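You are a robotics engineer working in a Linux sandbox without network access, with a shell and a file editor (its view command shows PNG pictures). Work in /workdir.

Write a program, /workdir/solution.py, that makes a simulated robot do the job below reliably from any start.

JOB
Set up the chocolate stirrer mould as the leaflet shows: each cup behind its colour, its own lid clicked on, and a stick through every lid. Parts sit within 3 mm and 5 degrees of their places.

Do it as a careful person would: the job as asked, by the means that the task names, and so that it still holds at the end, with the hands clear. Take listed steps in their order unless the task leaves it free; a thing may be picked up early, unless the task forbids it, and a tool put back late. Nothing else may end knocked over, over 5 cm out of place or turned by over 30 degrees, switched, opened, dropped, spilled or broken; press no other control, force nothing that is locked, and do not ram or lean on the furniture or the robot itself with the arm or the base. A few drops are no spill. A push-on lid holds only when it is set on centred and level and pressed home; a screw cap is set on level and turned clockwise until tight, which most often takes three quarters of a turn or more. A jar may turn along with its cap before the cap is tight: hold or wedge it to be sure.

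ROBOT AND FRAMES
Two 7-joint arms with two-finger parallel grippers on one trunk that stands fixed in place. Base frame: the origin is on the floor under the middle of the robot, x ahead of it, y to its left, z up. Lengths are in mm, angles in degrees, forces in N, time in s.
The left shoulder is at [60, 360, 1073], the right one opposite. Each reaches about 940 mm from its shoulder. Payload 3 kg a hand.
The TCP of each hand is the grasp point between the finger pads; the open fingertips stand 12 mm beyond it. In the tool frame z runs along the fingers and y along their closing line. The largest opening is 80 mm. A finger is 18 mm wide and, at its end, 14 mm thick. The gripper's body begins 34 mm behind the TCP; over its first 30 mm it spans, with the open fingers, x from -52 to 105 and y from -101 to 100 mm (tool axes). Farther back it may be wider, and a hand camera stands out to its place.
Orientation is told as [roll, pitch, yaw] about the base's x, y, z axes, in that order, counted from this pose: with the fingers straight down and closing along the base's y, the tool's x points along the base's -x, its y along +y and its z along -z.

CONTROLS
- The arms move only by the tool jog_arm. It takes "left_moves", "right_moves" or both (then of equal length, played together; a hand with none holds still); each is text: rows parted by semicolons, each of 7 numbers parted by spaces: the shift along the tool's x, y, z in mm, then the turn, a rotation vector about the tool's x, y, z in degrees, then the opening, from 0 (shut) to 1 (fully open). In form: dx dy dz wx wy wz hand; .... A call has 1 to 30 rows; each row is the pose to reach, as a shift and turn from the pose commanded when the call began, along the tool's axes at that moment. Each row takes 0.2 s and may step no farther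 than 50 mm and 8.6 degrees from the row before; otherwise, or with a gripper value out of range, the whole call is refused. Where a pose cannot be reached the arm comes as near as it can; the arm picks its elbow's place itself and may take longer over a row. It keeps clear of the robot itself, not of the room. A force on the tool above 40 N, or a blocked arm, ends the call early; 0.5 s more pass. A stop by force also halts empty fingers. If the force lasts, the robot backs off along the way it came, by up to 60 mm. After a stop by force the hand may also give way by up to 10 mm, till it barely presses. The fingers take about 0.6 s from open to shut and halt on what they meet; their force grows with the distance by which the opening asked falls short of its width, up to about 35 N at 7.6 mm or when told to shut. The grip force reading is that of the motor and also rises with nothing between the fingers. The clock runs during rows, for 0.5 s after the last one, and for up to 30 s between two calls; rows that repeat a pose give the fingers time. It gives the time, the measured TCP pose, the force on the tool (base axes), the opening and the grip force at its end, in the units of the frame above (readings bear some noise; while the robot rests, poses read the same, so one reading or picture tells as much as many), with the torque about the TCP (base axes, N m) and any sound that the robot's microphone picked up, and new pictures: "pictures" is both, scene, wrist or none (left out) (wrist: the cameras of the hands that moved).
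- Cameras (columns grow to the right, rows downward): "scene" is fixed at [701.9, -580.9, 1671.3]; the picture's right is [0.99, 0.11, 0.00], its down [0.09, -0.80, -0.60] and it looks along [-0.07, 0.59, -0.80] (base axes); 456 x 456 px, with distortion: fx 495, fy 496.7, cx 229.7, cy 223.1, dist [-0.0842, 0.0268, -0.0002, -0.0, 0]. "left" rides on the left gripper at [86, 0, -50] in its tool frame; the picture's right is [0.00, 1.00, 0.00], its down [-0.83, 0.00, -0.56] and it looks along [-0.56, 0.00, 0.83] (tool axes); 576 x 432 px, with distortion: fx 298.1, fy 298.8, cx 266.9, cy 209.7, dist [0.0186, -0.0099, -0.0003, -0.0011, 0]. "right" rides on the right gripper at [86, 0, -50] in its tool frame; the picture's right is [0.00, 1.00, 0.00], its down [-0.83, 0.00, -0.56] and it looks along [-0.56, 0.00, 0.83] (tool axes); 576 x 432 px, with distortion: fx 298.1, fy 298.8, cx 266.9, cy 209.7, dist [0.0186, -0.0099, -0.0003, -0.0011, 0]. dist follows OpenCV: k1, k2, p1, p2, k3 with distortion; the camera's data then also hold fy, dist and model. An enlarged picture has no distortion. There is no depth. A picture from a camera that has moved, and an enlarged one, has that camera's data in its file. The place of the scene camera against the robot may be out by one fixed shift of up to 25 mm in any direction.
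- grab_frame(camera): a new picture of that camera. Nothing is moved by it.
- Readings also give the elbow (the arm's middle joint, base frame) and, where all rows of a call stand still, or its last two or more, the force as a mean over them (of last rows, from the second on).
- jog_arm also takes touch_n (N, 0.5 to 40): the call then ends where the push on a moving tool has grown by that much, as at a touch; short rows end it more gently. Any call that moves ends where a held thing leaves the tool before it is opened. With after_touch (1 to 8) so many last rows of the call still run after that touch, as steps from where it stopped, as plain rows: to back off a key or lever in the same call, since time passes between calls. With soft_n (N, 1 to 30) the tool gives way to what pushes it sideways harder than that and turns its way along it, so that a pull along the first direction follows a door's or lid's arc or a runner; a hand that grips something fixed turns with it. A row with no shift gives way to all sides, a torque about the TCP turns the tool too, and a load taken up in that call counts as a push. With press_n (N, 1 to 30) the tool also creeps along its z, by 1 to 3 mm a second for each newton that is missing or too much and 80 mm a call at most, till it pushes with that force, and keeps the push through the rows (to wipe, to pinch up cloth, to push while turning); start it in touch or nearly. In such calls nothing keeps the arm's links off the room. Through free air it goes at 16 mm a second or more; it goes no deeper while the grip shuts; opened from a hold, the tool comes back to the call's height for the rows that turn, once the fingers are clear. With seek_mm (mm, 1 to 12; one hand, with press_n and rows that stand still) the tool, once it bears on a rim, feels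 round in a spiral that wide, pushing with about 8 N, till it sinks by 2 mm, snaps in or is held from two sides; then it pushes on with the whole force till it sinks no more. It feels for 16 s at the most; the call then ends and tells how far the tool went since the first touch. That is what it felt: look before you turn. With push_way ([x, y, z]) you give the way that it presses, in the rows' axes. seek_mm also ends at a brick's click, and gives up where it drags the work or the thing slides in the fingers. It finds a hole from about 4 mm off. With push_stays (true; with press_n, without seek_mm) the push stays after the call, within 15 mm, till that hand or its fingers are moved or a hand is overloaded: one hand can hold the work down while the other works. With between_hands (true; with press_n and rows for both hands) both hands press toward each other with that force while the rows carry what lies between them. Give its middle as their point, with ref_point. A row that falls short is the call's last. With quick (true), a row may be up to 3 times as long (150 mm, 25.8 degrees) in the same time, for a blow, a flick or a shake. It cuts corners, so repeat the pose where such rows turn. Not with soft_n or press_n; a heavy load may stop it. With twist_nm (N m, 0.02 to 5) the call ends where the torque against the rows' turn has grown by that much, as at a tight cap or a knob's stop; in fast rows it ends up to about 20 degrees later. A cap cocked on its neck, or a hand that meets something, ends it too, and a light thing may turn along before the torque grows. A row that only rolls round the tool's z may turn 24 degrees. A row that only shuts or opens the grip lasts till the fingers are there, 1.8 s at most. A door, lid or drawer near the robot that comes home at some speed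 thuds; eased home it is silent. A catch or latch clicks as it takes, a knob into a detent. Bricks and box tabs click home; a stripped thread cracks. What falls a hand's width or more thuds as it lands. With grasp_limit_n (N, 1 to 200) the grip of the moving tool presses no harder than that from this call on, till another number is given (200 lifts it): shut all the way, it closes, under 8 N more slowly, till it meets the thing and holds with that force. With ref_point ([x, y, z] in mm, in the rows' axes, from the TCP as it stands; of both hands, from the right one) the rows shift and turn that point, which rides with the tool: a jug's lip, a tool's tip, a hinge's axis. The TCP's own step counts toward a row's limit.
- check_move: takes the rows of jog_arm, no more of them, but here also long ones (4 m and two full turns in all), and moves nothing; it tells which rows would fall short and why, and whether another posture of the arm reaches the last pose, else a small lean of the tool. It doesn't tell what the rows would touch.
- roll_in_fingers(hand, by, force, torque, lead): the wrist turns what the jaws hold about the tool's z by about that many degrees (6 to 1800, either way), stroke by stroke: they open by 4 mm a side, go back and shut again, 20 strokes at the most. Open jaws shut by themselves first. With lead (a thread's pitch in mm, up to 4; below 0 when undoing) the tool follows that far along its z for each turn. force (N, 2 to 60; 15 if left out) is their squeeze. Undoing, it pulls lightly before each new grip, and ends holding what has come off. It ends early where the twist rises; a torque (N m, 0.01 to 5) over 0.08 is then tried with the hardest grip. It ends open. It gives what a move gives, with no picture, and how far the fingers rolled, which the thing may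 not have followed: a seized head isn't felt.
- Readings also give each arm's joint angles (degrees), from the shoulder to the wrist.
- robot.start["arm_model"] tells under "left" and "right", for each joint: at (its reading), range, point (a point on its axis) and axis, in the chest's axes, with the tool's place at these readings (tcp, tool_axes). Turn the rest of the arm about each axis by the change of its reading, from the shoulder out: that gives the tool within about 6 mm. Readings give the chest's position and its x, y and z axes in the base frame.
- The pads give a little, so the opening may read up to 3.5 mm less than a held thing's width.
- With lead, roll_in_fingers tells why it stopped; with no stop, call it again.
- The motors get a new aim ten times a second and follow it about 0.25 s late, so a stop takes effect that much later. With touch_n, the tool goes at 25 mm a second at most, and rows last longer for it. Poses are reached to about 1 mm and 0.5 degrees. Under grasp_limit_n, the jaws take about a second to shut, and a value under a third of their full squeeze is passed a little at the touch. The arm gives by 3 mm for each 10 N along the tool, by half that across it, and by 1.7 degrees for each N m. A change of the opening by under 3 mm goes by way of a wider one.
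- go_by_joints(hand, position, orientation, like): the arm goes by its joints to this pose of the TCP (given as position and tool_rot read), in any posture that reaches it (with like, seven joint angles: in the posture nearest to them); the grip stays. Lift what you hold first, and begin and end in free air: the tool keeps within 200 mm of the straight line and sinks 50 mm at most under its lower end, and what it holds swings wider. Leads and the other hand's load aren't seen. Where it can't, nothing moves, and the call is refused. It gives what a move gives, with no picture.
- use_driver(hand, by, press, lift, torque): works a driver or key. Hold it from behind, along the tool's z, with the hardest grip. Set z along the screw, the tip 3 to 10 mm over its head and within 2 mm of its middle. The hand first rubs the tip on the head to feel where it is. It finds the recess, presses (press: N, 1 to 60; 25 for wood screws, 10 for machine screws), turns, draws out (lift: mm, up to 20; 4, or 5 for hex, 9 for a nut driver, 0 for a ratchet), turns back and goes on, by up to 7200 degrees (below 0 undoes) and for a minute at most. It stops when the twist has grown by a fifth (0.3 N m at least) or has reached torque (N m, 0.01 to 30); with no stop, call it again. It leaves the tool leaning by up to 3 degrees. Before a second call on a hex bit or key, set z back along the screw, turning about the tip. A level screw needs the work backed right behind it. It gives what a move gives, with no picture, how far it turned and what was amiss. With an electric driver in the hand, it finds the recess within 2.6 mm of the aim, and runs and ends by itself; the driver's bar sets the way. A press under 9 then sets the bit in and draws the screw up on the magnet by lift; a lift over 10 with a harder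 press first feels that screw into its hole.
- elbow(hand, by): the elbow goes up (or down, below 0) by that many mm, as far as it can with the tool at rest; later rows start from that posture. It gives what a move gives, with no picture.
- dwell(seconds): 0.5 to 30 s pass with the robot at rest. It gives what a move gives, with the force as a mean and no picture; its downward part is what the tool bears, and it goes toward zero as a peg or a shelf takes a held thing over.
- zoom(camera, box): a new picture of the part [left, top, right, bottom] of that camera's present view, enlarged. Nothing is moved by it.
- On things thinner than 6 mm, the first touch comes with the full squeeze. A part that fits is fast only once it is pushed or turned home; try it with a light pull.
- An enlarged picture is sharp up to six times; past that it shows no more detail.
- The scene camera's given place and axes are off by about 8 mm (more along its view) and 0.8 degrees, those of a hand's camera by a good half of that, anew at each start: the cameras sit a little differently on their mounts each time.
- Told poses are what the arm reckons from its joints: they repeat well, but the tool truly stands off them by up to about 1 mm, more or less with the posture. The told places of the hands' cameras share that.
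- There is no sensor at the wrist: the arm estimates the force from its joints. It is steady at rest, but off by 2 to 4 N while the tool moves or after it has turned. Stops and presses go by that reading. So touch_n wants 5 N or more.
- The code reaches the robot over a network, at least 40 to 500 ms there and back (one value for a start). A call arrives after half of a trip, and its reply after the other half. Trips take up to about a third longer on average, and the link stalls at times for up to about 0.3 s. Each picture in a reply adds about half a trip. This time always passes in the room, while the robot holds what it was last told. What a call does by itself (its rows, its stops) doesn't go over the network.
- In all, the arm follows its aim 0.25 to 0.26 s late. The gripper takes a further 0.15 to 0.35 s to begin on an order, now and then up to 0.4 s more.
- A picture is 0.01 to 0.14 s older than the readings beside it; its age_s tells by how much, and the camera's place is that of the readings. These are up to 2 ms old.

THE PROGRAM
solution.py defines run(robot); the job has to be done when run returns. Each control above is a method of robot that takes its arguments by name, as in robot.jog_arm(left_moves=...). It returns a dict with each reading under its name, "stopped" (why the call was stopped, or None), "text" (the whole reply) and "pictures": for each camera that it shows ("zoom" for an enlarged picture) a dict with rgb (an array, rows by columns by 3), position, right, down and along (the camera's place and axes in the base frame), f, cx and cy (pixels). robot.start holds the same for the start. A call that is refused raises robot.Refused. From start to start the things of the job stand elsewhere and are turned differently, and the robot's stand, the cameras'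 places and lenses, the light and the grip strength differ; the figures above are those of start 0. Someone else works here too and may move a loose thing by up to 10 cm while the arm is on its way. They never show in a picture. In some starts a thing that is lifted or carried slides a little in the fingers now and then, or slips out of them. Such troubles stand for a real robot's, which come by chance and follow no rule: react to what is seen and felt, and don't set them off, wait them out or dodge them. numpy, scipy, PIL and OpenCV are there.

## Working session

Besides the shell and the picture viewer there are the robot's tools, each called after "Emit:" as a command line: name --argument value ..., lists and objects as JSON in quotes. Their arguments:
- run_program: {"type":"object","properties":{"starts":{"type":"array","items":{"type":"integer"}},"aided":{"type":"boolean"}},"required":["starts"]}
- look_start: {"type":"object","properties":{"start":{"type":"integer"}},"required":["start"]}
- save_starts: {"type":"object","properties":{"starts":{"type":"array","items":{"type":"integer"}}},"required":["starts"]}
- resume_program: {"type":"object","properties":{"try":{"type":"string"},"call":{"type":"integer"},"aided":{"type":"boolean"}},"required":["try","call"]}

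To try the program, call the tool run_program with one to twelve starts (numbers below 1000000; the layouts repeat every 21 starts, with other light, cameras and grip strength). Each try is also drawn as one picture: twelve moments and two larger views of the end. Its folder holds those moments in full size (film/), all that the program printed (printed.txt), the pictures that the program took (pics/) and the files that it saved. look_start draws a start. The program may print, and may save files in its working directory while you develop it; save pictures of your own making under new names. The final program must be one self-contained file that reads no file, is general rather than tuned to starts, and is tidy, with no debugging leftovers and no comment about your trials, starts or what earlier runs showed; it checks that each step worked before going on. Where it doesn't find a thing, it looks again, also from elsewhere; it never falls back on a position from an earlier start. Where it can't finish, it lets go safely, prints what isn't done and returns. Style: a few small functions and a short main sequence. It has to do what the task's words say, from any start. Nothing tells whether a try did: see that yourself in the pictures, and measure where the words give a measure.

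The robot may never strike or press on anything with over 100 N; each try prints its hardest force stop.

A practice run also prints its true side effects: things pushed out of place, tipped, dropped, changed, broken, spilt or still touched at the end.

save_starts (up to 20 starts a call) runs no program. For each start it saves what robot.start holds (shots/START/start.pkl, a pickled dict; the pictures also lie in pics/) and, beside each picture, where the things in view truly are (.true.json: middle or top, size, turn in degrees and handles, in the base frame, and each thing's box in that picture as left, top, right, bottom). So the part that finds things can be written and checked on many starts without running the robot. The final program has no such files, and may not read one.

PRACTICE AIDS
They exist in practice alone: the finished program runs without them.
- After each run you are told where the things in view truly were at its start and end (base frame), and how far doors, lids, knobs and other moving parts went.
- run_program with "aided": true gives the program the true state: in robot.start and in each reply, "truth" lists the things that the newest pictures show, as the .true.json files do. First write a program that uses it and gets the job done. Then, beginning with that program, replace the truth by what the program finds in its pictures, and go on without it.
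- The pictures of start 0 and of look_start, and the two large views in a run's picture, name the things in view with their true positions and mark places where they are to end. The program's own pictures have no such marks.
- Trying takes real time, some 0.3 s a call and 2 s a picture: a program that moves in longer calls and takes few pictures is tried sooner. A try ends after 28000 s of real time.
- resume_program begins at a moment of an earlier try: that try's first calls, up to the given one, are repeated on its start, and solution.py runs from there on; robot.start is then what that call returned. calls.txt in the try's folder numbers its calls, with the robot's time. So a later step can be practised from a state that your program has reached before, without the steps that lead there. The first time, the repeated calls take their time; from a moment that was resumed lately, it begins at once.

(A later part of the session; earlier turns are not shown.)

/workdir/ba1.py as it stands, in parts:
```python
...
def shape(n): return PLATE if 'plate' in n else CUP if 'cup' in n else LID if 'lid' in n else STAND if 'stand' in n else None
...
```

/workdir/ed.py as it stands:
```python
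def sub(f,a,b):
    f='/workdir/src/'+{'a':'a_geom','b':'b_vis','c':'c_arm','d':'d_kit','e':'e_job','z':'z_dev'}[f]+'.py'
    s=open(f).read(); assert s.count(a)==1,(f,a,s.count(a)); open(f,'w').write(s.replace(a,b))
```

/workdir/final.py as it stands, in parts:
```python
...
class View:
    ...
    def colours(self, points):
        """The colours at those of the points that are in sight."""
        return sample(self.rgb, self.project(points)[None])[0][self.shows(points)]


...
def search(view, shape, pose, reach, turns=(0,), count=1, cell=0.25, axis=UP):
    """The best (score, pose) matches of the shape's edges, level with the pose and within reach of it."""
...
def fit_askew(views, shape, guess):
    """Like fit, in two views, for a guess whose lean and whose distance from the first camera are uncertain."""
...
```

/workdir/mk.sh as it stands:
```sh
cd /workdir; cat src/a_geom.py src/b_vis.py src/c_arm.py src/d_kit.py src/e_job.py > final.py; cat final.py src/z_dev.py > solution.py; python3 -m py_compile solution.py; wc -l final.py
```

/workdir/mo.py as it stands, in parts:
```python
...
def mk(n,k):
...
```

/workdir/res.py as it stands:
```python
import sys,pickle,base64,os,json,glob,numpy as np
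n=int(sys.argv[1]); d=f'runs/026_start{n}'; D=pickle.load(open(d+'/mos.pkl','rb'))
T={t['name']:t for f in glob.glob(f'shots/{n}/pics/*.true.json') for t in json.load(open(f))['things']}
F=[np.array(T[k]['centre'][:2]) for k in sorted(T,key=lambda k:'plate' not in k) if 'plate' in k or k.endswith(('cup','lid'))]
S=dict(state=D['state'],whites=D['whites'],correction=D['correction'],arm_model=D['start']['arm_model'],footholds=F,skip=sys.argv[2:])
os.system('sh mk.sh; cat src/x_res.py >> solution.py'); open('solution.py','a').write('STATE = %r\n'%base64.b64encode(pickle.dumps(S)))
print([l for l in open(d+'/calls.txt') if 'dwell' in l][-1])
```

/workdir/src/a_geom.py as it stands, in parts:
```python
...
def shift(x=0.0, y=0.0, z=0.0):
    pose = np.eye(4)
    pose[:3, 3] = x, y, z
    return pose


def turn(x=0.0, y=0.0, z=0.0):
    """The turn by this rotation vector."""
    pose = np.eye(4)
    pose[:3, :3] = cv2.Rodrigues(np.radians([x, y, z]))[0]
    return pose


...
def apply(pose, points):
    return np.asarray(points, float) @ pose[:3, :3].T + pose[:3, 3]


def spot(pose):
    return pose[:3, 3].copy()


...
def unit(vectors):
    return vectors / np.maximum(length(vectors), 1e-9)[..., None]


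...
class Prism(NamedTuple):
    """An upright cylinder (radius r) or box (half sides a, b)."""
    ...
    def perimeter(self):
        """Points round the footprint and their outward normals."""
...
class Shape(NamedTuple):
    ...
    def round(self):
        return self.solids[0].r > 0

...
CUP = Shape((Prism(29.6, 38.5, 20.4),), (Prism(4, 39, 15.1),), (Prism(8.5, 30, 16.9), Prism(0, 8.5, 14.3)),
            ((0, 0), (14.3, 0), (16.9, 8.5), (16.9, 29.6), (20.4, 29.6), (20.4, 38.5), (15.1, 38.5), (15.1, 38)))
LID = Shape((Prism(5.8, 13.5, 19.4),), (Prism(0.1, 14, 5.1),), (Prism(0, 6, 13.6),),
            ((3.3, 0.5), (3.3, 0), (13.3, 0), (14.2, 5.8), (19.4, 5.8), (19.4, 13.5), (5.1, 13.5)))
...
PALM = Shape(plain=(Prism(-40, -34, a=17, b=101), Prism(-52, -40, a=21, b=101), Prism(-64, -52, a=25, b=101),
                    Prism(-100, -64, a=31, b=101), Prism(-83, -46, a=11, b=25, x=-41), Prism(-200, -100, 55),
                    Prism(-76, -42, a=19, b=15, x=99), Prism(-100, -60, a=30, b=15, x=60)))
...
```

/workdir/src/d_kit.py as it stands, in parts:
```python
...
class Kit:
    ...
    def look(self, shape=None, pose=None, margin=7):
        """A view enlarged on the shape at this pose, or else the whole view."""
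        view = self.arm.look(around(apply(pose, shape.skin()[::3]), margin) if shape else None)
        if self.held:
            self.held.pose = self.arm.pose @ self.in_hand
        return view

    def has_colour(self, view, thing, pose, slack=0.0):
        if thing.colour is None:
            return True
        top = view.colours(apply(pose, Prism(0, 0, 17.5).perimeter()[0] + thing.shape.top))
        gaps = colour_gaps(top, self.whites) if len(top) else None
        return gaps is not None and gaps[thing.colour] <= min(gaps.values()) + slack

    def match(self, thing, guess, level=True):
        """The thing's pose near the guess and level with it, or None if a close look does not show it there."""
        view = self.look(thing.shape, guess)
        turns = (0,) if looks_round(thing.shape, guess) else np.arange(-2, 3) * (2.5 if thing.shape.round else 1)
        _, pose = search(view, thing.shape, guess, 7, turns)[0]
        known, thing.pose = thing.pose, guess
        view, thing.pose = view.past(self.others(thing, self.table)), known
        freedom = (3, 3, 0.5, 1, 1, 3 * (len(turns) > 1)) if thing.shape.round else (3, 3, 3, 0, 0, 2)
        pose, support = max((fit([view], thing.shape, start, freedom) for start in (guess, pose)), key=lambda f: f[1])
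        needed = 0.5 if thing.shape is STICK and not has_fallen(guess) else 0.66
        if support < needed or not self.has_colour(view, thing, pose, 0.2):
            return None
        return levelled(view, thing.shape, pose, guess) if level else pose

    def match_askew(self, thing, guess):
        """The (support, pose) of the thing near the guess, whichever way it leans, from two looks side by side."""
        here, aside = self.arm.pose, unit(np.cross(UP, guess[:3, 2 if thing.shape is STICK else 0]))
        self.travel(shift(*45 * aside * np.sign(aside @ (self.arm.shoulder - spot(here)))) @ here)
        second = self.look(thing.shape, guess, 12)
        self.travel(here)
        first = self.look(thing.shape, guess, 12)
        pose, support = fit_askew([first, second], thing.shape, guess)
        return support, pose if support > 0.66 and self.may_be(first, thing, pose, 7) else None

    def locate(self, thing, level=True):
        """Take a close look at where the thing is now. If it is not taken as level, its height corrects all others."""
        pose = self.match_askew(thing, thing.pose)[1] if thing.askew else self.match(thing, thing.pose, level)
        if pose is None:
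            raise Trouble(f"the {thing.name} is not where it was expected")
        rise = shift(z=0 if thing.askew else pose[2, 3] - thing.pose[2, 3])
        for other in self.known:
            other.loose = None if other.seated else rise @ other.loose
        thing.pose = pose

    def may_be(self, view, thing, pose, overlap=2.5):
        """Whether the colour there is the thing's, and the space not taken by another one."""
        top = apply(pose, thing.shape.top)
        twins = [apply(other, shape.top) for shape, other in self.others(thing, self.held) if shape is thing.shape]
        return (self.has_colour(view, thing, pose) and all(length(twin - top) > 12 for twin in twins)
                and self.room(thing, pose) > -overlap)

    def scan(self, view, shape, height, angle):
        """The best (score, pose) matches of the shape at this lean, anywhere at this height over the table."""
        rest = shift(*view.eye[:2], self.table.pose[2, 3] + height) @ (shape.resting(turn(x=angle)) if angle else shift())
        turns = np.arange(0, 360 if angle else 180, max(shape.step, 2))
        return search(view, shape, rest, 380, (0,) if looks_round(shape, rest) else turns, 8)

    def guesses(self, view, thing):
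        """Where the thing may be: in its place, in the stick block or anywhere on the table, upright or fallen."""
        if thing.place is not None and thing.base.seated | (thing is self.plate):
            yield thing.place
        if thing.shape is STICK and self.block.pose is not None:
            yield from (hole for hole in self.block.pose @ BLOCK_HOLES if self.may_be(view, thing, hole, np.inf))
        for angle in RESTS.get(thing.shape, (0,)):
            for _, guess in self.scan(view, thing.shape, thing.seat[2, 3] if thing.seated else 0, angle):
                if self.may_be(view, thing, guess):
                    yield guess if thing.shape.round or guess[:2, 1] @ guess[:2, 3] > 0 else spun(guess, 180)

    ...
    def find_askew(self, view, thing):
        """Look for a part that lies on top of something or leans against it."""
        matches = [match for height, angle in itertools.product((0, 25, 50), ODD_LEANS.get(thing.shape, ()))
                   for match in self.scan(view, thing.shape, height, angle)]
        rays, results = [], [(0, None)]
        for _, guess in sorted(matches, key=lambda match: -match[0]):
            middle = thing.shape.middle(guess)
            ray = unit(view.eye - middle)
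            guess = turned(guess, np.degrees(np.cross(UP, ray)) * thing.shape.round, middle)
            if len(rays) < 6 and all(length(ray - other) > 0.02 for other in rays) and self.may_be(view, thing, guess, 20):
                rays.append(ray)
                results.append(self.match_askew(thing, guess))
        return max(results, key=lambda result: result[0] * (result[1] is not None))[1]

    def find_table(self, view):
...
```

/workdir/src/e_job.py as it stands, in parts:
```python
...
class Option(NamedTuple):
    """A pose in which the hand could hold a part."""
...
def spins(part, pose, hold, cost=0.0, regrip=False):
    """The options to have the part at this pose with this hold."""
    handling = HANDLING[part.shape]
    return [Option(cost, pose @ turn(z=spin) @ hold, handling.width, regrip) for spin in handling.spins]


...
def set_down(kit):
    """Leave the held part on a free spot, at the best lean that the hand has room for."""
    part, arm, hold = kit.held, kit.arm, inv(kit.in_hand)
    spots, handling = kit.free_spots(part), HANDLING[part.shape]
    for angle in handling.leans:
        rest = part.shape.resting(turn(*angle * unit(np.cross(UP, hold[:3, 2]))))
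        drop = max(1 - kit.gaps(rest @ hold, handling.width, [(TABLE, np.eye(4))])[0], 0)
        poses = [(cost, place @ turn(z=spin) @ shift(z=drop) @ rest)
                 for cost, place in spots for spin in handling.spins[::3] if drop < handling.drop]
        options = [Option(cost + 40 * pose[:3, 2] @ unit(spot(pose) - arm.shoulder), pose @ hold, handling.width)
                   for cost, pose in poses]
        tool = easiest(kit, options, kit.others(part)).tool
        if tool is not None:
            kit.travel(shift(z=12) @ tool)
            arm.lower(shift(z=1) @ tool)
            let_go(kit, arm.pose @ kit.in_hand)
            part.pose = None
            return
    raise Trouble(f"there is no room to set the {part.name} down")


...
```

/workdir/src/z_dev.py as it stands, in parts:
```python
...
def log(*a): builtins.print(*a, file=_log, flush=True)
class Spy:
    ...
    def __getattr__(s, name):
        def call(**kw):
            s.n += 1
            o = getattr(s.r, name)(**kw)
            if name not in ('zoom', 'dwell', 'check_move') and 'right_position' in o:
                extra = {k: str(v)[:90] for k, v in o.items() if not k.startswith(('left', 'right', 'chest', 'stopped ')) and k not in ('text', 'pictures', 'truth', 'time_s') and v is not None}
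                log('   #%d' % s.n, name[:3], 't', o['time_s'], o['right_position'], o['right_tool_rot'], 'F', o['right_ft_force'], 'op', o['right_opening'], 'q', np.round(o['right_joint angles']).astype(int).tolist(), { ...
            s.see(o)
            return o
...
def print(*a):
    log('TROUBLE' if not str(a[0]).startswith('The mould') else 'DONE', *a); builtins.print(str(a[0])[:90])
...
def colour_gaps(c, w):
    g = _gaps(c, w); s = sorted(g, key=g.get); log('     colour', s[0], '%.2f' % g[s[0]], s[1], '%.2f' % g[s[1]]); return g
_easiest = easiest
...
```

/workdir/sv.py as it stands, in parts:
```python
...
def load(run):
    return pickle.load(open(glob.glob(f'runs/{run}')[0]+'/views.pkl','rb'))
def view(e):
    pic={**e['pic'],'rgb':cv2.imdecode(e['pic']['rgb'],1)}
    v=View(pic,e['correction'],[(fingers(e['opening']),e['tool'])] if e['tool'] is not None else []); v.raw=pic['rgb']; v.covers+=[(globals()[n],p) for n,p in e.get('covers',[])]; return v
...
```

```bash
cd /workdir && cat > ll.sh <<'E'
sed -n "$2p" runs/$1*/log.txt | sed -E 's/, / /g; s/ t [0-9.]+//; s/\.0([] )])/\1/g; s/ +/ /g' | cut -c1-${3:-200}
E
sh ll.sh 027 76,94 260; echo; sh ll.sh 027 205,224; echo; sh ll.sh 027 345,366; cat runs/027_start10/printed.txt | head -3
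```

```text
 colour green 0.55 brown 0.68
 match v21 LID [ 609.9 -163.3 863. ] d [ 0.2 -0.1 -0.6] lean 179.6 su 0.74/0.74 n2
 #31 jog [613.1 -162.6 866.5] [0 -24.9 -159.8] F [0.9 0 1.1] op 48.7 q [-22 51 54 94 -36 83 -158] {'touch_n': 10} 
 #32 jog [613.1 -161.7 865.3] [0 -24.9 -159.8] F [-0.6 -0.9 2.9] op 48.7 q [-22 52 53 93 -36 83 -158] 
 #34 jog [611.9 -162.4 867.1] [-0.1 -25.1 -160] F [0.4 0 0.3] op 48.7 q [-23 51 54 94 -36 83 -158] 
 #36 jog [613.2 -162.5 865.9] [-0.1 -25.1 -160.1] F [0.1 -0.2 0.7] op 48.7 q [-22 52 53 93 -36 83 -158] 
 #38 jog [613.3 -162.5 866] [-0.1 -25.1 -160.1] F [0.1 -0.4 0.7] op 35.7 q [-22 52 53 93 -36 83 -158] {'grasp_limit_n': 12} 
 TRUTH green lid [(607 -165 857 0 180)]
 #39 jog [612.5 -162.1 876.3] [-0.2 -25.1 -160.1] F [1.4 0.7 0.1] op 35.7 q [-23 51 54 93 -35 84 -158] 
 TRUTH green lid [(607 -165 868 0 180)]
> set_down cpu 6
PLAN set_down none
PLAN set_down none
PLAN set_down cost 22 heading -64 tilt 85 roll 0 w 38.5 regrip 0 gaps [1. 6. 6.2]
 #40 jog [644.4 -159.8 937.4] [-5.5 78.3 116] F [1 2.5 3.4] op 35.7 q [12 37 29 107 -90 97 -37] {'stopped': 'stopped in row 27 (right hand): the arm was blocked (hand on something outside); the comma' 'the right wrist leant on something up to 39 N': '' 'hardes
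 TRUTH stick [(519 120 901 0 0) (553 85 901 0 3) (489 88 901 0 1) (526 56 901 0 5)]
 TRUTH green lid [(650 -169 933 0 76)]
 TRUTH stick block [(521 87 864 -43 0)]
TROUBLE Setback: stopped in row 27 (right hand): the arm was blocked (hand on something outside); the commanded pose is now the measured one

 #107 jog [619.6 -89.7 1249.6] [-0.1 34.1 -155.4] F [-0.5 -1.6 -3.4] op 45.6 q [-4 -9 29 113 6 40 -183] {'hardest press of base trunk or arm so far': '35 N' 'stops so far': '2'}
 #108 go_ [620.4 -89.9 1249.2] [-0.1 34.1 -155.4] F [-1.1 -0.7 -3.5] op 45.6 q [-69 32 110 110 -46 52 -150] {'hardest press of base trunk or arm so far': '35 N' 'stops so far': '2'}
 #109 jog [596.3 -169.7 922.6] [-0.2 20.2 -159] F [-0.5 -1.1 -2.3] op 48.6 q [-53 33 69 131 -65 29 -137] {'hardest press of base trunk or arm so far': '35 N' 'stops so far': '2'}
 colour green 0.08 cream 0.64
 match v68 LID [ 637.8 -154. 849.9] d [ 1.4 0.6 -0.2] lean 0.1 su 1.00/1.00 n2
 #112 jog [639.5 -153.5 886.5] [0.3 19.9 -158.9] F [-0.8 -1.5 -2.4] op 48.6 q [-40 41 59 121 -70 31 -136] {'hardest press of base trunk or arm so far': '35 N' 'stops so far': '2'}
 colour green 0.13 cream 0.65
 match v69 LID [ 638. -153.9 850. ] d [ 0.2 0.1 -0.1] lean 0.1 su 1.00/1.00 n2
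 #115 jog [639.6 -153.7 872.1] [-0.2 20.1 -159.1] F [0.9 0.5 1.3] op 48.6 q [-39 42 57 121 -72 30 -134] {'touch_n': 10} {'hardest press of base trunk or arm so far': '35 N' 'stops so far': '2'}
 #116 jog [639.8 -152.5 872.3] [0.3 19.9 -158.9] F [0.8 0.4 0.6] op 48.6 q [-38 42 57 120 -72 30 -134] {'hardest press of base trunk or arm so far': '35 N' 'stops so far': '2'}
 #118 jog [639.7 -153.7 872.3] [-0.2 20.1 -159.1] F [0.6 -0.4 0.2] op 48.6 q [-39 42 57 121 -72 30 -134] {'hardest press of base trunk or arm so far': '35 N' 'stops so far': '2'}
 #120 jog [639.7 -153.8 872.3] [-0.2 20.1 -159.1] F [0.7 -0.4 0] op 35.9 q [-39 42 57 121 -72 30 -134] {'grasp_limit_n': 12} {'hardest press of base trunk or arm so far': '35 N' 'stops so far': '2'}
 TRUTH green lid [(638 -155 857 0 0)]
 #121 jog [639.7 -153.5 881.5] [-0.2 20.1 -159.1] F [0.5 0.2 -2.4] op 36.4 q [-40 42 58 121 -70 30 -135] {'hardest press of base trunk or arm so far': '35 N' 'stops so far': '2'}
 TRUTH green lid [(640 -154 857 0 1)]
 TRUTH green lid [(640 -157 857 0 0)]
 check_grip v70 LID [ 640.4 -156.4 850.3] d [ 2.4 -2.9 -9. ] lean 1.3 su 0.98/0.17 n14
> put cpu 37
 #124 jog [639.6 -153.3 881.6] [-0.2 20.1 -159.1] F [0.4 -0.9 -1.3] op 0 q [-40 42 58 121 -70 30 -135] {'stopped': 'stopped in row 1 (right hand): the held thing left the tool; the commanded pose is n
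TROUBLE Setback: stopped in row 1 (right hand): the held thing left the tool; the commanded pose is now the measured one

 match v91 LID [735.6 -7. 903. ] d [-0.8 0.2 -0.3] lean 0.2 su 0.99/0.89 n2
HOME orange lid [-0.6 -0.6 0. ] lean 0.0
> pick cream lid cpu 48
PLAN pick cost -12 heading 30 tilt -25 roll 0 w 38.6 regrip 1 gaps [ 1.4 12. 12. ]
 #208 jog [501.8 -107.6 922] [0.2 -24.8 -150.2] F [1.2 -0.3 -2] op 48.2 q [-32 44 70 112 -36 83 -153] {'hardest press of base trunk or arm so far': '35 N' 'stops so far': '2'}
 colour cream 0.09 brown 0.45
 match v92 LID [540.5 -85.1 863. ] d [ 1. 1.4 -0.6] lean 179.7 su 0.78/0.78 n2
 #211 jog [541.6 -84.4 886.6] [0 -25 -149.6] F [1 -0.3 -1.3] op 48.2 q [-22 51 63 102 -39 84 -154] {'hardest press of base trunk or arm so far': '35 N' 'stops so far': '2'}
 colour brown 0.28 cream 0.52
 match v93 LID [541.1 -85. 863.1] d [ 0.2 -0.2 -0.5] lean 179.9 su 0.76/0.76 n2
TROUBLE Setback: the cream lid is not where it was expected
> survey cpu 49
 #214 jog [502.5 -107.1 1080.5] [0 -25 -149.6] F [1.8 0.4 -1.2] op 48.2 q [-38 34 82 102 -25 99 -158] {'hardest press of base trunk or arm so far': '35 N' 'stops so far': '2'}
 #215 jog [620.5 -90.7 1190] [0 33.9 -155.1] F [-0.6 0.6 -1] op 48.2 q [-69 32 105 117 -50 45 -147] {'hardest press of base trunk or arm so far': '35 N' 'stops so far': '2'}
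 match v95 PLATE [721. 10.5 889.9] d [-1.1 -1.7 -0.2] lean 0 su 0.94/0.59 n2
 match v96 BLOCK [555.8 106.1 851. ] d [ 0.4 -0.3 0.8] lean 0 su 1.00/1.00 n2
 colour cream 0.09 brown 0.45
 match v97 LID [539.6 -86.6 863.9] d [-1.2 -1.8 0.3] lean 179.2 su 0.89/0.87 n2
 colour brown 0.04 cream 0.54
 match v98 LID [588.8 41.5 863.8] d [ 0.2 -0.1 0.2] lean 179.6 su 0.90/0.90 n2
 match v99 STICK [584.5 121.6 856. ] d [ 0.9 1.2 -0.1] lean 1 su 0.96/0.96 n2
 match v100 STICK [575.5 79.7 856.1] d [-0.6 -0.2 -0. ] lean 0.5 su 0.52/0.48 n2
Setback: stopped in row 27 (right hand): the arm was blocked (hand on something outside); 
Setback: stopped in row 20 (right hand): the arm was blocked (hand on something outside); 
Setback: stopped in row 1 (right hand): the held thing left the tool; the commanded pose i
```

View /workdir/runs/027_start10/film.png

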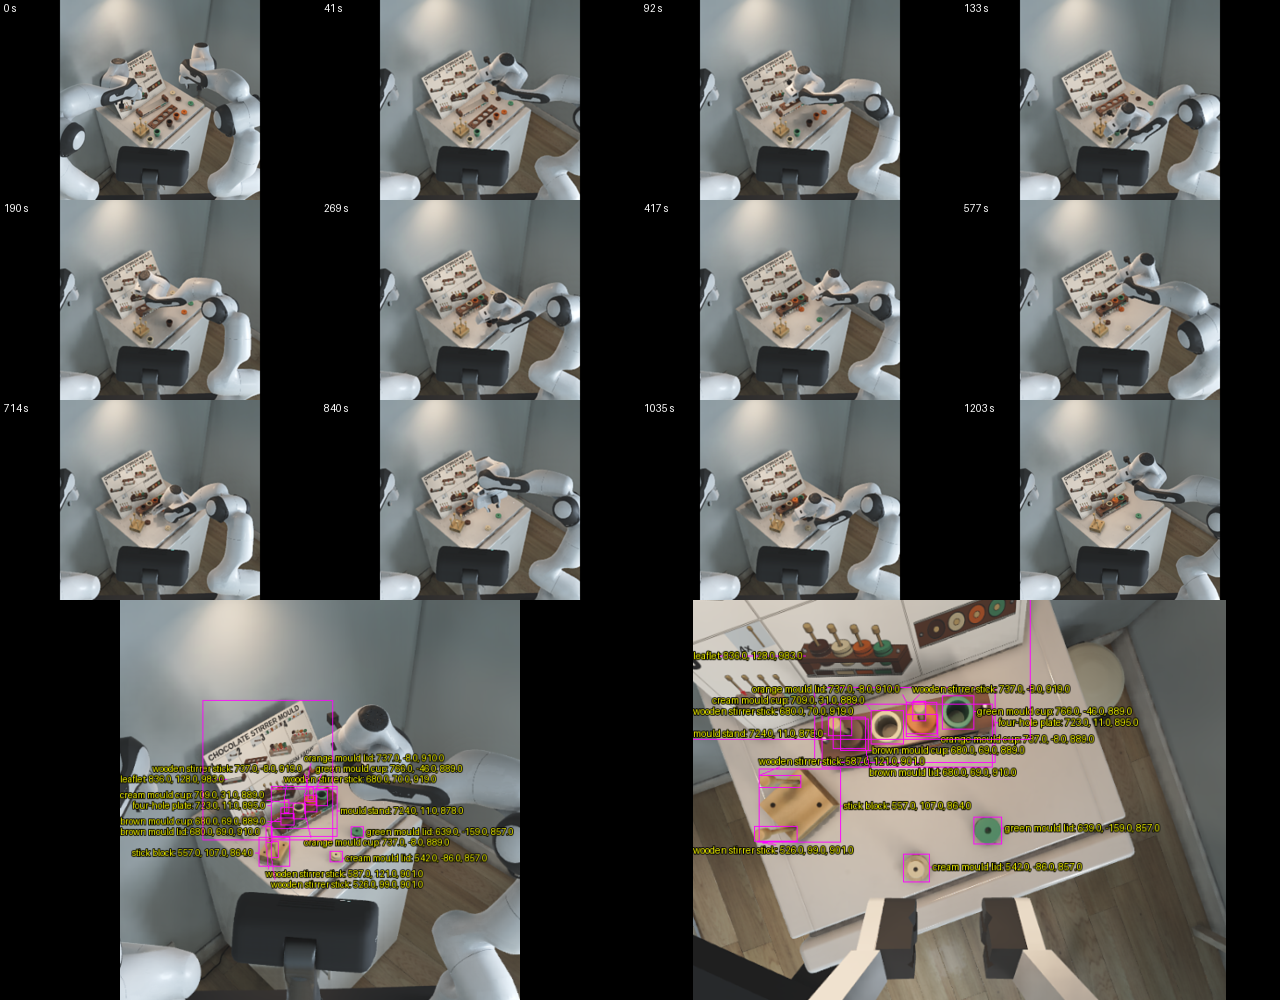

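```bash
cd /workdir && cat > m2.py <<'E'
exec(open('/workdir/mo.py').read())
kit,lost,T=mk(7,0); view=kit.look(); p=[x for x in lost if x.name=='cream lid'][0]
for h in (0,25,50):
  for a in (0,180):
    for sc,g in kit.scan(view,LID,h,a)[:3]:
        top = view.colours(apply(g, Prism(0, 0, 17.5).perimeter()[0] + LID.top))
        print(h,a,'%.2f'%sc,spot(g),len(top),{k:round(float(v),2) for k,v in colour_gaps(top,kit.whites).items()})
E
python3 m2.py; python3 - <<'E'
import glob,re,collections
W=collections.defaultdict(list)
for f in glob.glob('runs/01[6-9]*/log.txt')+glob.glob('runs/02[45]*/log.txt'):
    L=open(f).read().split('\n'); sv=False
    for i,l in enumerate(L):
        if l.startswith('>'): sv='survey' in l
        m=re.match(r'\s+colour (\w+) ([\d.]+) (\w+) ([\d.]+)',l)
        if m and 'match' in L[i+1]: W[m[1],'far' if sv else 'near'].append(round(float(m[4])-float(m[2]),2))
        elif m and 'colour' in L[i+1] and 'match' in L[i+2]: W[m[1],'overview'].append(round(float(m[4])-float(m[2]),2))
for k in sorted(W): print(k,len(W[k]),sorted(W[k])[:8])
E
grep -h "grasp_limit" runs/024*/log.txt | sed -E 's/.* op ([0-9.]+) .*/\1/' | sort -n | tr '\n' ' '
```

```text
0 0 0.96 [ 639.2 -122.   850.1] 66 {'brown': 0.56, 'cream': 0.54, 'orange': 0.17, 'green': 1.05}
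0 0 0.69 [822.8 -56.  850.1] 66 {'brown': 0.76, 'cream': 0.5, 'orange': 1.04, 'green': 0.11}
0 0 0.69 [785.6 -16.4 850.1] 66 {'brown': 0.57, 'cream': 0.52, 'orange': 0.17, 'green': 1.04}
0 180 0.69 [892.4  12.4 863.6] 66 {'brown': 0.34, 'cream': 0.5, 'orange': 0.36, 'green': 0.94}
0 180 0.68 [915.2 -10.4 863.6] 66 {'brown': 0.38, 'cream': 0.46, 'orange': 0.89, 'green': 0.52}
0 180 0.66 [ 639.2 -120.8  863.6] 66 {'brown': 0.59, 'cream': 0.56, 'orange': 0.13, 'green': 1.07}
25 0 0.94 [ 640.4 -118.4  875.1] 66 {'brown': 0.43, 'cream': 0.36, 'orange': 0.36, 'green': 0.9}
25 0 0.86 [728.   16.  875.1] 66 {'brown': 0.61, 'cream': 0.1, 'orange': 0.74, 'green': 0.54}
25 0 0.70 [706.4  54.4 875.1] 66 {'brown': 0.08, 'cream': 0.47, 'orange': 0.62, 'green': 0.87}
25 180 0.73 [ 640.4 -118.4  888.6] 66 {'brown': 0.48, 'cream': 0.43, 'orange': 0.28, 'green': 0.97}
25 180 0.65 [878.    6.4 888.6] 66 {'brown': 0.39, 'cream': 0.54, 'orange': 0.3, 'green': 1.01}
25 180 0.64 [899.6 -14.  888.6] 66 {'brown': 0.33, 'cream': 0.46, 'orange': 0.86, 'green': 0.57}
50 0 0.91 [ 640.4 -116.   900.1] 66 {'brown': 0.38, 'cream': 0.24, 'orange': 0.52, 'green': 0.8}
50 0 0.91 [723.2  10.  900.1] 66 {'brown': 0.6, 'cream': 0.09, 'orange': 0.74, 'green': 0.54}
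50 0 0.72 [702.8  44.8 900.1] 66 {'brown': 0.07, 'cream': 0.5, 'orange': 0.63, 'green': 0.89}
50 180 0.81 [ 640.4 -116.   913.6] 66 {'brown': 0.39, 'cream': 0.27, 'orange': 0.47, 'green': 0.83}
50 180 0.65 [767.6 -23.6 913.6] 66 {'brown': 0.53, 'cream': 0.48, 'orange': 0.2, 'green': 0.98}
50 180 0.65 [800.  -58.4 913.6] 66 {'brown': 0.7, 'cream': 0.53, 'orange': 1.05, 'green': 0.19}
('brown', 'far') 111 [0.02, 0.09, 0.13, 0.15, 0.2, 0.24, 0.24, 0.25]
('brown', 'near') 318 [0.0, 0.0, 0.0, 0.01, 0.02, 0.02, 0.02, 0.03]
('brown', 'overview') 109 [0.1, 0.11, 0.16, 0.16, 0.17, 0.19, 0.2, 0.22]
('cream', 'far') 138 [0.0, 0.01, 0.02, 0.02, 0.04, 0.04, 0.06, 0.07]
('cream', 'near') 310 [0.02, 0.05, 0.05, 0.08, 0.08, 0.1, 0.12, 0.2]
('cream', 'overview') 79 [0.06, 0.14, 0.14, 0.19, 0.31, 0.33, 0.35, 0.39]
('green', 'far') 83 [0.33, 0.46, 0.47, 0.47, 0.48, 0.48, 0.49, 0.49]
('green', 'near') 309 [0.24, 0.27, 0.28, 0.28, 0.29, 0.29, 0.29, 0.29]
('green', 'overview') 99 [0.13, 0.15, 0.18, 0.2, 0.21, 0.22, 0.22, 0.24]
('orange', 'far') 105 [0.02, 0.02, 0.02, 0.03, 0.03, 0.04, 0.05, 0.06]
('orange', 'near') 309 [0.38, 0.39, 0.41, 0.42, 0.43, 0.45, 0.46, 0.46]
('orange', 'overview') 74 [0.17, 0.29, 0.31, 0.32, 0.34, 0.35, 0.35, 0.36]
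13.3 13.3 13.3 13.3 13.4 13.4 13.4 13.4 13.6 13.6 13.6 13.6 13.6 13.6 13.7 13.7 17.3 17.4 17.5 17.8 35.6 35.6 35.7 35.8 36.0 36.1 36.1 36.4 36.6 36.7 37.2 37.5 37.8 38.4 38.4 38.4 38.5 39.5 39.5 39.5 39.6 40.0 40.0 40.0 40.2 40.3 40.3 40.6 40.6 40.6 40.6 40.6 40.7 
```

```bash
cd /workdir && cat > c1.py <<'E'
import re,collections,sys
sys.argv=['x']
exec(open('sv.py').read().split("if __name__")[0])
W=collections.defaultdict(list)
for d in sorted(glob.glob('runs/01[678]*')+glob.glob('runs/02[46]*')):
    V=pickle.load(open(d+'/views.pkl','rb')); txt=open(d+'/log.txt').read()
    ov=[e for e in V if e['pic']['f']<330][1]; v=view(ov)
    line=[l for l in txt.split('\n') if l.startswith("   [('stand'")][0]; P=dict(eval(line))
    pl=[f for e in V for f in e['fits'] if f[0]=='PLATE'][0][2]
    wh=v.colours(apply(pl, Prism(0, 0, 140).perimeter()[0]))
    for n,p in P.items():
        if n.endswith(('cup','lid')) and 'stick' not in n:
            S=CUP if 'cup' in n else LID; c=v.colours(Prism(0,0,17.5).perimeter()[0]+S.top+p)
            if not len(c): continue
            g=colour_gaps(c,wh); k=n.split()[0]; r,gr,b=np.log((np.median(c,axis=0)+1)/(np.median(wh,axis=0)+1))
            W[n].append((min(x for kk,x in g.items() if kk!=k)-g[k],r-gr,gr-b,max(r,gr,b)))
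np.set_printoptions(precision=2,suppress=True)
for n,w in W.items(): w=np.array(w); print(n,len(w),np.sort(w[:,0])[:4],w[:,1:].mean(0),w[:,1:].std(0))
E
python3 c1.py
```

```text
brown cup 18 [-0.42  0.28  0.28  0.29] [ 0.23  0.06 -0.81] [0.09 0.07 0.32]
cream cup 26 [-0.05  0.26  0.27  0.31] [-0.01  0.04  0.04] [0.02 0.05 0.19]
green cup 27 [-0.37  0.09  0.14  0.4 ] [-0.5   0.14 -0.24] [0.12 0.06 0.21]
brown lid 20 [-0.42 -0.32 -0.14 -0.06] [ 0.18  0.03 -0.59] [0.13 0.09 0.27]
cream lid 37 [-0.19 -0.17 -0.15  0.14] [-0.03  0.02 -0.03] [0.07 0.1  0.34]
orange cup 12 [-0.18  0.06  0.44  0.47] [ 0.52  0.52 -0.07] [0.08 0.14 0.1 ]
orange lid 9 [0.21 0.59 0.59 0.61] [0.52 0.68 0.07] [0.05 0.12 0.03]
green lid 5 [-0.39 -0.37 -0.35  0.21] [-0.17  0.04 -0.16] [0.17 0.06 0.14]
```

```bash
cd /workdir && python3 - <<'E'
import pickle
for d in ('024_start0','018_start21'):
    V=pickle.load(open(f'runs/{d}/views.pkl','rb'))
    print([(i,e['pic']['f'],e['pic']['position']) for i,e in enumerate(V) if e['pic']['f']<330])
E
sed -i 's/<330\]\[1\]/<330][3]/' c1.py; python3 c1.py
```

```text
[(0, 298.1, array([ 421.6, -310.5, 1246.8])), (1, 298.1, array([ 451.8,  162.4, 1242.8])), (2, 299.4, array([ 657.8,  -71.1, 1279.8])), (5, 299.4, array([ 657.8,  -71.1, 1279.8])), (24, 299.4, array([703.1, -72.4, 988. ])), (25, 299.4, array([736. , -39.3, 950.6])), (26, 299.4, array([736.7, -38.8, 943.7])), (27, 316.1, array([ 778.7,  -17.7, 1041.9])), (28, 299.4, array([ 778.7,  -17.7, 1041.9])), (29, 299.4, array([ 806.9,   17.5, 1000.9])), (30, 299.4, array([ 778.9,  -16.4, 1013.7])), (41, 306.7, array([ 800.8,  -54.5, 1042.9])), (77, 299.4, array([ 656.6,  -72.8, 1278.8]))]
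[(0, 298.1, array([ 440.8, -252.2, 1160.9])), (1, 298.1, array([ 504.1,  225.6, 1150.3])), (2, 299.4, array([ 659.4,  -70.3, 1279.2])), (5, 299.4, array([ 659.4,  -70.3, 1279.2])), (24, 301.7, array([705.4, -73.1, 988.4])), (25, 299.4, array([738.1, -39.8, 950.9])), (26, 299.4, array([737.3, -40.2, 945. ])), (27, 323.4, array([ 780.1,  -17.8, 1042.8])), (28, 299.4, array([ 780.1,  -17.8, 1042.8])), (29, 299.4, array([ 807.8,   17.2, 1001.5])), (30, 299.4, array([ 780.1,  -17.3, 1014.6])), (34, 329.9, array([ 840.2,  -78.2, 1043.3])), (41, 310.8, array([ 800.5,  -53.8, 1042.2]))]
brown cup 38 [0.28 0.28 0.3  0.32] [ 0.25  0.1  -0.75] [0.01 0.01 0.04]
orange cup 38 [0.4  0.42 0.44 0.49] [0.51 0.52 0.03] [0.02 0.02 0.02]
green cup 38 [0.35 0.42 0.42 0.43] [-0.5   0.17 -0.2 ] [0.03 0.01 0.08]
brown lid 38 [0.3  0.31 0.31 0.34] [ 0.25  0.11 -0.82] [0.03 0.02 0.04]
cream lid 38 [0.46 0.47 0.47 0.48] [0.04 0.13 0.03] [0.01 0.01 0.02]
orange lid 38 [0.24 0.27 0.32 0.34] [ 0.48  0.48 -0.03] [0.02 0.04 0.02]
green lid 38 [0.38 0.42 0.42 0.43] [-0.48  0.19 -0.29] [0.02 0.01 0.03]
cream cup 32 [0.49 0.49 0.5  0.5 ] [0.02 0.11 0.1 ] [0.01 0.01 0.02]
```

```bash
cd /workdir && cat > m2.py <<'E'
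exec(open('/workdir/mo.py').read())
np.set_printoptions(precision=2)
for k in (0,1,2):
    A=[];B=[]
    for n in (1,4,6,7,8,10,11,12):
        kit,lost,T=mk(n,k); view=kit.look(); wh=view.colours(apply(kit.table.pose, Prism(0, 0, 140).perimeter()[0]))
        for p in kit.known:
            if p.colour:
                top = view.colours(apply(p.pose, Prism(0, 0, 17.5).perimeter()[0] + p.shape.top))
                if not len(top): continue
                for L,w in ((A,kit.whites),(B,wh)):
                    g=colour_gaps(top,w); L.append(min(x for kk,x in g.items() if kk!=p.colour)-g[p.colour])
    print(k,len(A),np.sort(A)[:6],np.sort(B)[:6])
E
python3 m2.py
```

```text
0 39 [0.12 0.16 0.17 0.21 0.23 0.28] [0.04 0.14 0.14 0.2  0.2  0.24]
1 39 [0.09 0.1  0.36 0.37 0.39 0.4 ] [0.04 0.06 0.37 0.37 0.39 0.41]
2 40 [0.11 0.15 0.18 0.22 0.31 0.32] [0.15 0.16 0.21 0.21 0.23 0.29]
```

```bash
cd /workdir && python3 - <<'E'
from ed import sub
sub('a','Prism(-200, -100, 55)','Prism(-295, -100, 55)')
sub('e','''        poses = [(cost, place @ turn(z=spin) @ shift(z=drop) @ rest)
                 for cost, place in spots for spin in handling.spins[::3] if drop < handling.drop]
        options = [Option(cost + 40 * pose[:3, 2] @ unit(spot(pose) - arm.shoulder), pose @ hold, handling.width)
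                   for cost, pose in poses]
''','''        options = [Option(cost, place @ turn(z=spin) @ shift(z=drop) @ rest @ hold, handling.width)
                   for cost, place in spots for spin in handling.spins[::3] if drop < handling.drop]
''')
sub('d','''    def has_colour(self, view, thing, pose, slack=0.0):
        if thing.colour is None:
            return True
        top = view.colours(apply(pose, Prism(0, 0, 17.5).perimeter()[0] + thing.shape.top))
        gaps = colour_gaps(top, self.whites) if len(top) else None
        return gaps is not None and gaps[thing.colour] <= min(gaps.values()) + slack
''','''    def has_colour(self, view, thing, pose):
        if thing.colour is None:
            return True
        top = view.colours(apply(pose, Prism(0, 0, 17.5).perimeter()[0] + thing.shape.top))
        gaps = colour_gaps(top, self.whites) if len(top) else {None: 0}
        return min(gaps, key=gaps.get) == thing.colour
''')
sub('d','if support < needed or not self.has_colour(view, thing, pose, 0.2):','if support < needed:')
sub('d','''The (support, pose) of the thing near the guess, whichever way it leans, from two looks side by side."""''','''The (pose, support) of the thing near the guess, whichever way it leans, from two looks side by side."""''')
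sub('d','''        first = self.look(thing.shape, guess, 12)
        pose, support = fit_askew([first, second], thing.shape, guess)
        return support, pose if support > 0.66 and self.may_be(first, thing, pose, 7) else None
''','''        pose, support = fit_askew([self.look(thing.shape, guess, 12), second], thing.shape, guess)
        return (pose, support) if support > 0.62 else (None, 0)
''')
sub('d','self.match_askew(thing, thing.pose)[1]','self.match_askew(thing, thing.pose)[0]')
sub('d','rays, results = [], [(0, None)]','rays, results = [], []')
sub('d','''        return max(results, key=lambda result: result[0] * (result[1] is not None))[1]
''','''        results = [(pose, support) for pose, support in results if support and self.may_be(view, thing, pose, 7)]
        return max(results, key=lambda result: result[1], default=(None, 0))[0]
''')
sub('d','''        if thing.place is not None and thing.base.seated | (thing is self.plate):
            yield thing.place
''','''        if thing.place is not None and thing.base.seated | (thing is self.plate):
            yield from [thing.place] * self.has_colour(view, thing, thing.place)
''')
sub('z',''' and k not in ('text', 'pictures', 'truth', 'time_s')''',''' and k not in ('text', 'pictures', 'truth', 'time_s') and 'so far' not in k''')
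sub('z','''log('     colour', s[0], '%.2f' % g[s[0]], s[1], '%.2f' % g[s[1]]); ''','')
E
python3 res.py 6
```

```text
1218 final.py
282 335.1 s dwell
```

Emit:
resume_program --try "026_start6" --call 282 --aided true

```text
start 6: the program ran to its end; ended at 642 s after 177 calls; force stops 0; side effects: none; picture: runs/028_start6/film.png
truly, at the start (base frame, mm): mould stand middle [681.0, -16.0, 878.0], turned -40.0 degrees; four-hole plate middle [639.0, -99.0, 855.0], turned -44.0 degrees; brown mould cup middle [523.0, -139.0, 869.0], turned -42.0 degrees; wooden stirrer stick middle [512.0, 110.0, 901.0], turned -70.0 degrees; cream mould cup middle [412.0, 41.0, 869.0], turned -45.0 degrees; wooden stirrer stick middle [528.0, 65.0, 901.0], turned -70.0 degrees; orange mould cup middle [576.0, -177.0, 869.0], turned -39.0 degrees; wooden stirrer stick middle [470.0, 95.0, 901.0], turned -70.0 degrees; green mould cup middle [482.0, -91.0, 869.0], turned -53.0 degrees; wooden stirrer stick middle [487.0, 50.0, 901.0], turned -70.0 degrees; brown mould lid middle [763.0, -232.0, 857.0], turned -55.0 degrees; cream mould lid middle [832.0, -142.0, 857.0], turned -13.0 degrees; orange mould lid middle [653.0, -234.0, 857.0], turned 44.0 degrees; green mould lid middle [695.0, -282.0, 857.0], turned -46.0 degrees; leaflet middle [792.0, 94.0, 983.0], turned -45.0 degrees; stick block middle [499.0, 80.0, 864.0], turned -70.0 degrees
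truly, at the end (base frame, mm): mould stand middle [681.0, -16.0, 878.0], turned -40.0 degrees; four-hole plate middle [682.0, -16.0, 895.0], turned -40.0 degrees; brown mould cup middle [587.0, -8.0, 869.0], turned -31.0 degrees; wooden stirrer stick middle [681.0, -80.0, 883.0], turned -102.0 degrees; cream mould cup middle [647.0, -19.0, 919.0], turned -61.0 degrees; wooden stirrer stick middle [537.0, 116.0, 855.0], turned 3.0 degrees; orange mould cup middle [650.0, -87.0, 869.0], turned -36.0 degrees; wooden stirrer stick middle [667.0, -145.0, 855.0], turned -18.0 degrees; green mould cup middle [560.0, -95.0, 869.0], turned -56.0 degrees; wooden stirrer stick middle [487.0, 50.0, 901.0], turned -70.0 degrees; brown mould lid middle [763.0, -232.0, 857.0], turned -55.0 degrees; cream mould lid middle [832.0, -142.0, 857.0], turned -13.0 degrees; orange mould lid middle [653.0, -234.0, 857.0], turned 44.0 degrees; green mould lid middle [695.0, -282.0, 857.0], turned -46.0 degrees; stick block middle [499.0, 80.0, 864.0], turned -70.0 degrees; leaflet middle [792.0, 94.0, 983.0], turned -45.0 degrees
Setback: row 1 steps farther than a row can; nothing moved
Setback: row 1 steps farther than a row can; nothing moved
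Setback: row 1 steps farther than a row can; nothing moved
^
Refused: row 1 steps farther than a row can; nothing moved
```

```bash
cd /workdir && python3 rs.py '028*'; grep -n "match_askew" runs/028*/log.txt | cut -c1-150 | head -40
```

```text
== runs/028_start6
green cup: 124:!row 1 steps farther than a row can; nothing move @560 -95 869 0 0; 135:!GAVE UP green cup @560 -95 869 0 0; 140 Traceback 150 Traceback 
57:    match_askew v50 CUP [644.9 -20.6 898.9] d [-4.7 -2.1 -1.4] lean 1.2 su 0.98/0.97 n6
60:    match_askew v52 CUP [ 649.2 -228.4  822.8] d [ -1.3  19.3 -16.1] lean 14.7 su 0.36/0.35 n6
63:    match_askew v54 CUP [651.3 -87.9 896.2] d [-0.2 -0.4 10.9] lean 3.9 su 0.38/0.31 n6
66:    match_askew v56 CUP [ 685.2 -259.4  870.1] d [-8.7 13.8 -7. ] lean 12.8 su 0.28/0.15 n6
69:    match_askew v58 CUP [585.7 -15.3 889.6] d [ 0.7 -2.1  3.4] lean 16.1 su 0.39/0.34 n6
72:    match_askew v60 CUP [645.6 -20.6 899. ] d [ 4.3 -4.   9.4] lean 0.6 su 0.97/0.96 n6
75:    match_askew v62 STICK [ 688.3 -107.4  851.1] d [  0.3   0.1 -12.2] lean 83.0 su 0.63/0.63 n6
78:    match_askew v64 STICK [ 688.4 -108.   850.3] d [ 6.6 13.   5.2] lean 81.6 su 0.76/0.47 n6
81:    match_askew v66 STICK [ 668.4 -113.3  850.9] d [-3.3 -5.8 14. ] lean 46.2 su 0.88/0.76 n6
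84:    match_askew v68 STICK [ 765.9 -116.4  858.4] d [ 1.6 -1.1 -9.6] lean 90.6 su 0.40/0.37 n6
87:    match_askew v70 STICK [544.6  72.6 867.6] d [-2.1 11.5  6.3] lean 100.5 su 0.75/0.64 n6
90:    match_askew v72 STICK [532.1 140.3 857.9] d [-2.3 38.8 22.7] lean 53.1 su 0.58/0.51 n6
```

```bash
cd /workdir && sh ll.sh 028 91,126 210; sh ll.sh 028 140,150
```

```text
table 850.2
 [('stand' [680 -18 850]) ('leaflet' [721 22 850]) ('green cup' [710 -109 850]) ('orange cup' [648 -89 850]) ('cream cup' [645 -21 899]) ('brown cup' [586 -10 850]) ('green lid' [693 -284 850]) ('orange lid' [6
> pick green cup cpu 189
PLAN pick cost 31 heading 60 tilt 38 roll -8 w 40.4 regrip 1 gaps [6.4 6.9 7.1]
 #138 jog [619.2 -89.5 1250.5] [0 33.9 -155.1] F [0.6 -1.1 -0.4] op 80 q [-76 24 112 111 -35 47 -156] 
 #139 go_ [618.9 -89.4 1250] [0.1 34 -155.1] F [-0.9 -0.8 0.5] op 80 q [-69 32 110 110 -46 52 -150] 
 #140 jog [686.9 -152.2 950.8] [-10 37.7 -126] F [-0.5 0.2 -1] op 51.9 q [-56 69 78 114 -56 35 -196] 
 match v73 CUP [ 713.3 -108.5 849.5] d [ 3. 0.6 -0.7] lean 0.4 su 1.00/0.39 n2
 #143 jog [713.6 -112.2 914.2] [-10.3 37.6 -126.6] F [-0.6 -0.7 0] op 50.2 q [-46 72 72 106 -57 32 -195] 
 match v74 CUP [ 713.3 -107.9 849.7] d [ 0. 0.3 -0.5] lean 0.4 su 0.99/0.99 n2
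 #146 jog [713.6 -111.9 896] [-10.3 37.5 -126.1] F [0.2 -1.7 0.5] op 50.2 q [-45 73 71 105 -58 31 -196] {'touch_n': 10} 
 #147 jog [713.7 -112.2 895.5] [-9.9 37.4 -126.2] F [1.1 -1.8 -0.7] op 50.2 q [-45 72 70 105 -58 31 -195] 
 #149 jog [713.7 -112.2 895.8] [-9.9 37.4 -126.2] F [1.4 -0.9 0.9] op 40.7 q [-45 72 70 105 -58 31 -196] {'grasp_limit_n': 12} 
 TRUTH green cup [(714 -108 870 0 0)]
 #150 jog [713.4 -112.2 905.7] [-9.9 37.4 -126.2] F [0.9 -1.7 -0.9] op 40.7 q [-45 72 71 105 -58 32 -195] 
 TRUTH green cup [(714 -108 880 0 0)]
 TRUTH green cup [(714 -108 879 0 0)]
 check_grip v75 CUP [ 715. -108.9 859.4] d [ 1.6 -1.4 -0.5] lean 0.9 su 0.98/0.33 n2
> set_down cpu 199
PLAN set_down cost 4 heading 30 tilt 38 roll -8 w 40.4 regrip 0 gaps [12. 12. 12.]
 #153 jog [557.7 -96.7 908.5] [-10.3 38.3 -156.2] F [-1.7 -0.9 1.4] op 40.7 q [-43 36 60 129 -116 9 -91] 
 TRUTH green cup [(561 -93 882 0 1)]
 #154 jog [556.4 -97.7 897.6] [-10.3 38.2 -156.8] F [0.4 0.2 0.3] op 40.7 q [-43 38 60 129 -119 10 -89] {'touch_n': 10} 
 TRUTH green cup [(559 -95 872 0 1)]
> let_go cpu 199
 #155 jog [556.3 -97.8 897.6] [-10.3 38.2 -156.8] F [0.2 0.5 -0.1] op 48.6 q [-43 38 60 129 -119 10 -89] 
 TRUTH green cup [(560 -95 869 0 0)]
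 #156 jog [556.5 -98.3 921.7] [-10.4 38.1 -156.8] F [-1.6 -0.1 -1.1] op 48.6 q [-43 33 60 130 -113 7 -92] 
 #157 jog [517.2 -120.9 937.5] [-10.3 38.2 -156.8] F [-0.3 -0.1 -1.7] op 48.6 q [-54 26 68 137 -119 3 -84] 
> survey cpu 200
 #158 jog [478.6 -142.8 1079.6] [-10.5 38.3 -156.6] F [-0.4 -2.8 1.1] op 48.6 q [-32 -13 41 132 -125 -33 -58] 
 #159 jog [525.4 -125.4 1115] [-7.1 37.4 -156.2] F [-0.5 -1 -1.3] op 48.6 q [1 -1 20 112 -163 -33 -17] 
 #160 jog [527.4 -124 1116.5] [-6.5 37.5 -155.9] F [0.4 -0.4 0] op 48.6 q [1 -1 20 112 -164 -33 -16] 
 #161 jog [527.3 -124.2 1116.6] [-6.5 37.5 -155.9] F [0.7 -0.5 0.3] op 48.6 q [1 -1 20 112 -164 -33 -16] 
TROUBLE Setback: row 1 steps farther than a row can; nothing moved
> survey cpu 200
 #176 jog [500.5 -142.3 1132.8] [-4.4 38.7 -156] F [-0.6 -0.6 0.1] op 48.6 q [6 -8 14 117 -165 -33 -15] 
Traceback (most recent call last):
 File "solution.py" line 1324 in _run
 try: persevere(kit install part)
 ~~~~~~~~~^^^^^^^^^^^^^^^^^^^^
 File "solution.py" line 1177 in persevere
 raise Trouble("a step failed again and again")
<run_path>.Trouble: a step failed again and again

During handling of the above exception another exception occurred:
```

```bash
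cd /workdir && cat > qs.py <<'E'
import glob,re,sys,numpy as np
for f in sorted(sum((glob.glob(f'runs/{a}/log.txt') for a in sys.argv[1:]),[])):
    Q=[];W=[];cur=''
    for l in open(f):
        if l.startswith('>'): cur=l[2:].split(' cpu')[0]
        m=re.search(r' q (\[.*?\])',l)
        if m and cur: Q.append(eval(m[1])); W.append(cur)
    Q=np.array(Q); i=Q[:,5].argmin(); print(f[5:16],'q6min',Q[i,5],W[i][:18],'| q2min',Q[:,1].min(),'q5',Q[:,4].min(),'q7',Q[:,6].min(),'q4',Q[:,3].max())
E
python3 qs.py '01[678]*' '024*'; python3 - <<'E'
import pickle
print(pickle.load(open('/workdir/shots/0/start.pkl','rb'))['arm_model']['right']['range'])
E
```

```text
016_start10 q6min 1 pick plate | q2min 11 q5 -112 q7 -201 q4 146
016_start18 q6min 6 pick cream lid | q2min 16 q5 -105 q7 -198 q4 127
016_start4/ q6min -1 pick plate | q2min 14 q5 -113 q7 -204 q4 142
016_start6/ q6min 2 survey | q2min -41 q5 -111 q7 -174 q4 151
016_start8/ q6min 8 survey | q2min 17 q5 -104 q7 -176 q4 134
016_start9/ q6min -4 pick plate | q2min 10 q5 -116 q7 -170 q4 153
017_start11 q6min 3 survey | q2min 11 q5 -86 q7 -190 q4 152
017_start12 q6min -1 survey | q2min 10 q5 -100 q7 -182 q4 147
017_start13 q6min 5 survey | q2min 9 q5 -105 q7 -178 q4 144
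017_start14 q6min 5 survey | q2min 12 q5 -99 q7 -182 q4 141
017_start15 q6min 7 survey | q2min 18 q5 -93 q7 -201 q4 132
017_start16 q6min 8 survey | q2min 9 q5 -93 q7 -189 q4 138
017_start17 q6min 8 survey | q2min 15 q5 -92 q7 -186 q4 135
017_start19 q6min 3 survey | q2min 13 q5 -108 q7 -182 q4 149
018_start21 q6min 5 survey | q2min 9 q5 -96 q7 -192 q4 142
018_start22 q6min 5 survey | q2min 15 q5 -110 q7 -169 q4 144
018_start23 q6min 2 survey | q2min 18 q5 -110 q7 -176 q4 155
018_start24 q6min 10 survey | q2min 19 q5 -103 q7 -178 q4 138
018_start25 q6min -3 pick plate | q2min 11 q5 -115 q7 -169 q4 142
018_start26 q6min 4 survey | q2min 12 q5 -94 q7 -184 q4 141
018_start27 q6min -19 survey | q2min -41 q5 -81 q7 -178 q4 150
018_start28 q6min -1 survey | q2min 11 q5 -106 q7 -178 q4 142
018_start29 q6min 8 survey | q2min 17 q5 -104 q7 -176 q4 134
018_start30 q6min -4 pick plate | q2min 10 q5 -116 q7 -171 q4 153
018_start38 q6min 7 survey | q2min 18 q5 -93 q7 -186 q4 135
018_start39 q6min 8 pick green cup | q2min 18 q5 -98 q7 -198 q4 127
024_start0/ q6min 5 survey | q2min 9 q5 -83 q7 -191 q4 142
024_start14 q6min 5 survey | q2min 12 q5 -98 q7 -181 q4 141
024_start5/ q6min 3 survey | q2min 13 q5 -93 q7 -185 q4 141
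024_start9/ q6min -3 pick plate | q2min 11 q5 -116 q7 -199 q4 153
[[-164.0, 164.0], [-99.0, 99.0], [-164.0, 164.0], [6.0, 174.0], [-164.0, 164.0], [-33.0, 179.0], [-209.0, 119.0]]
```

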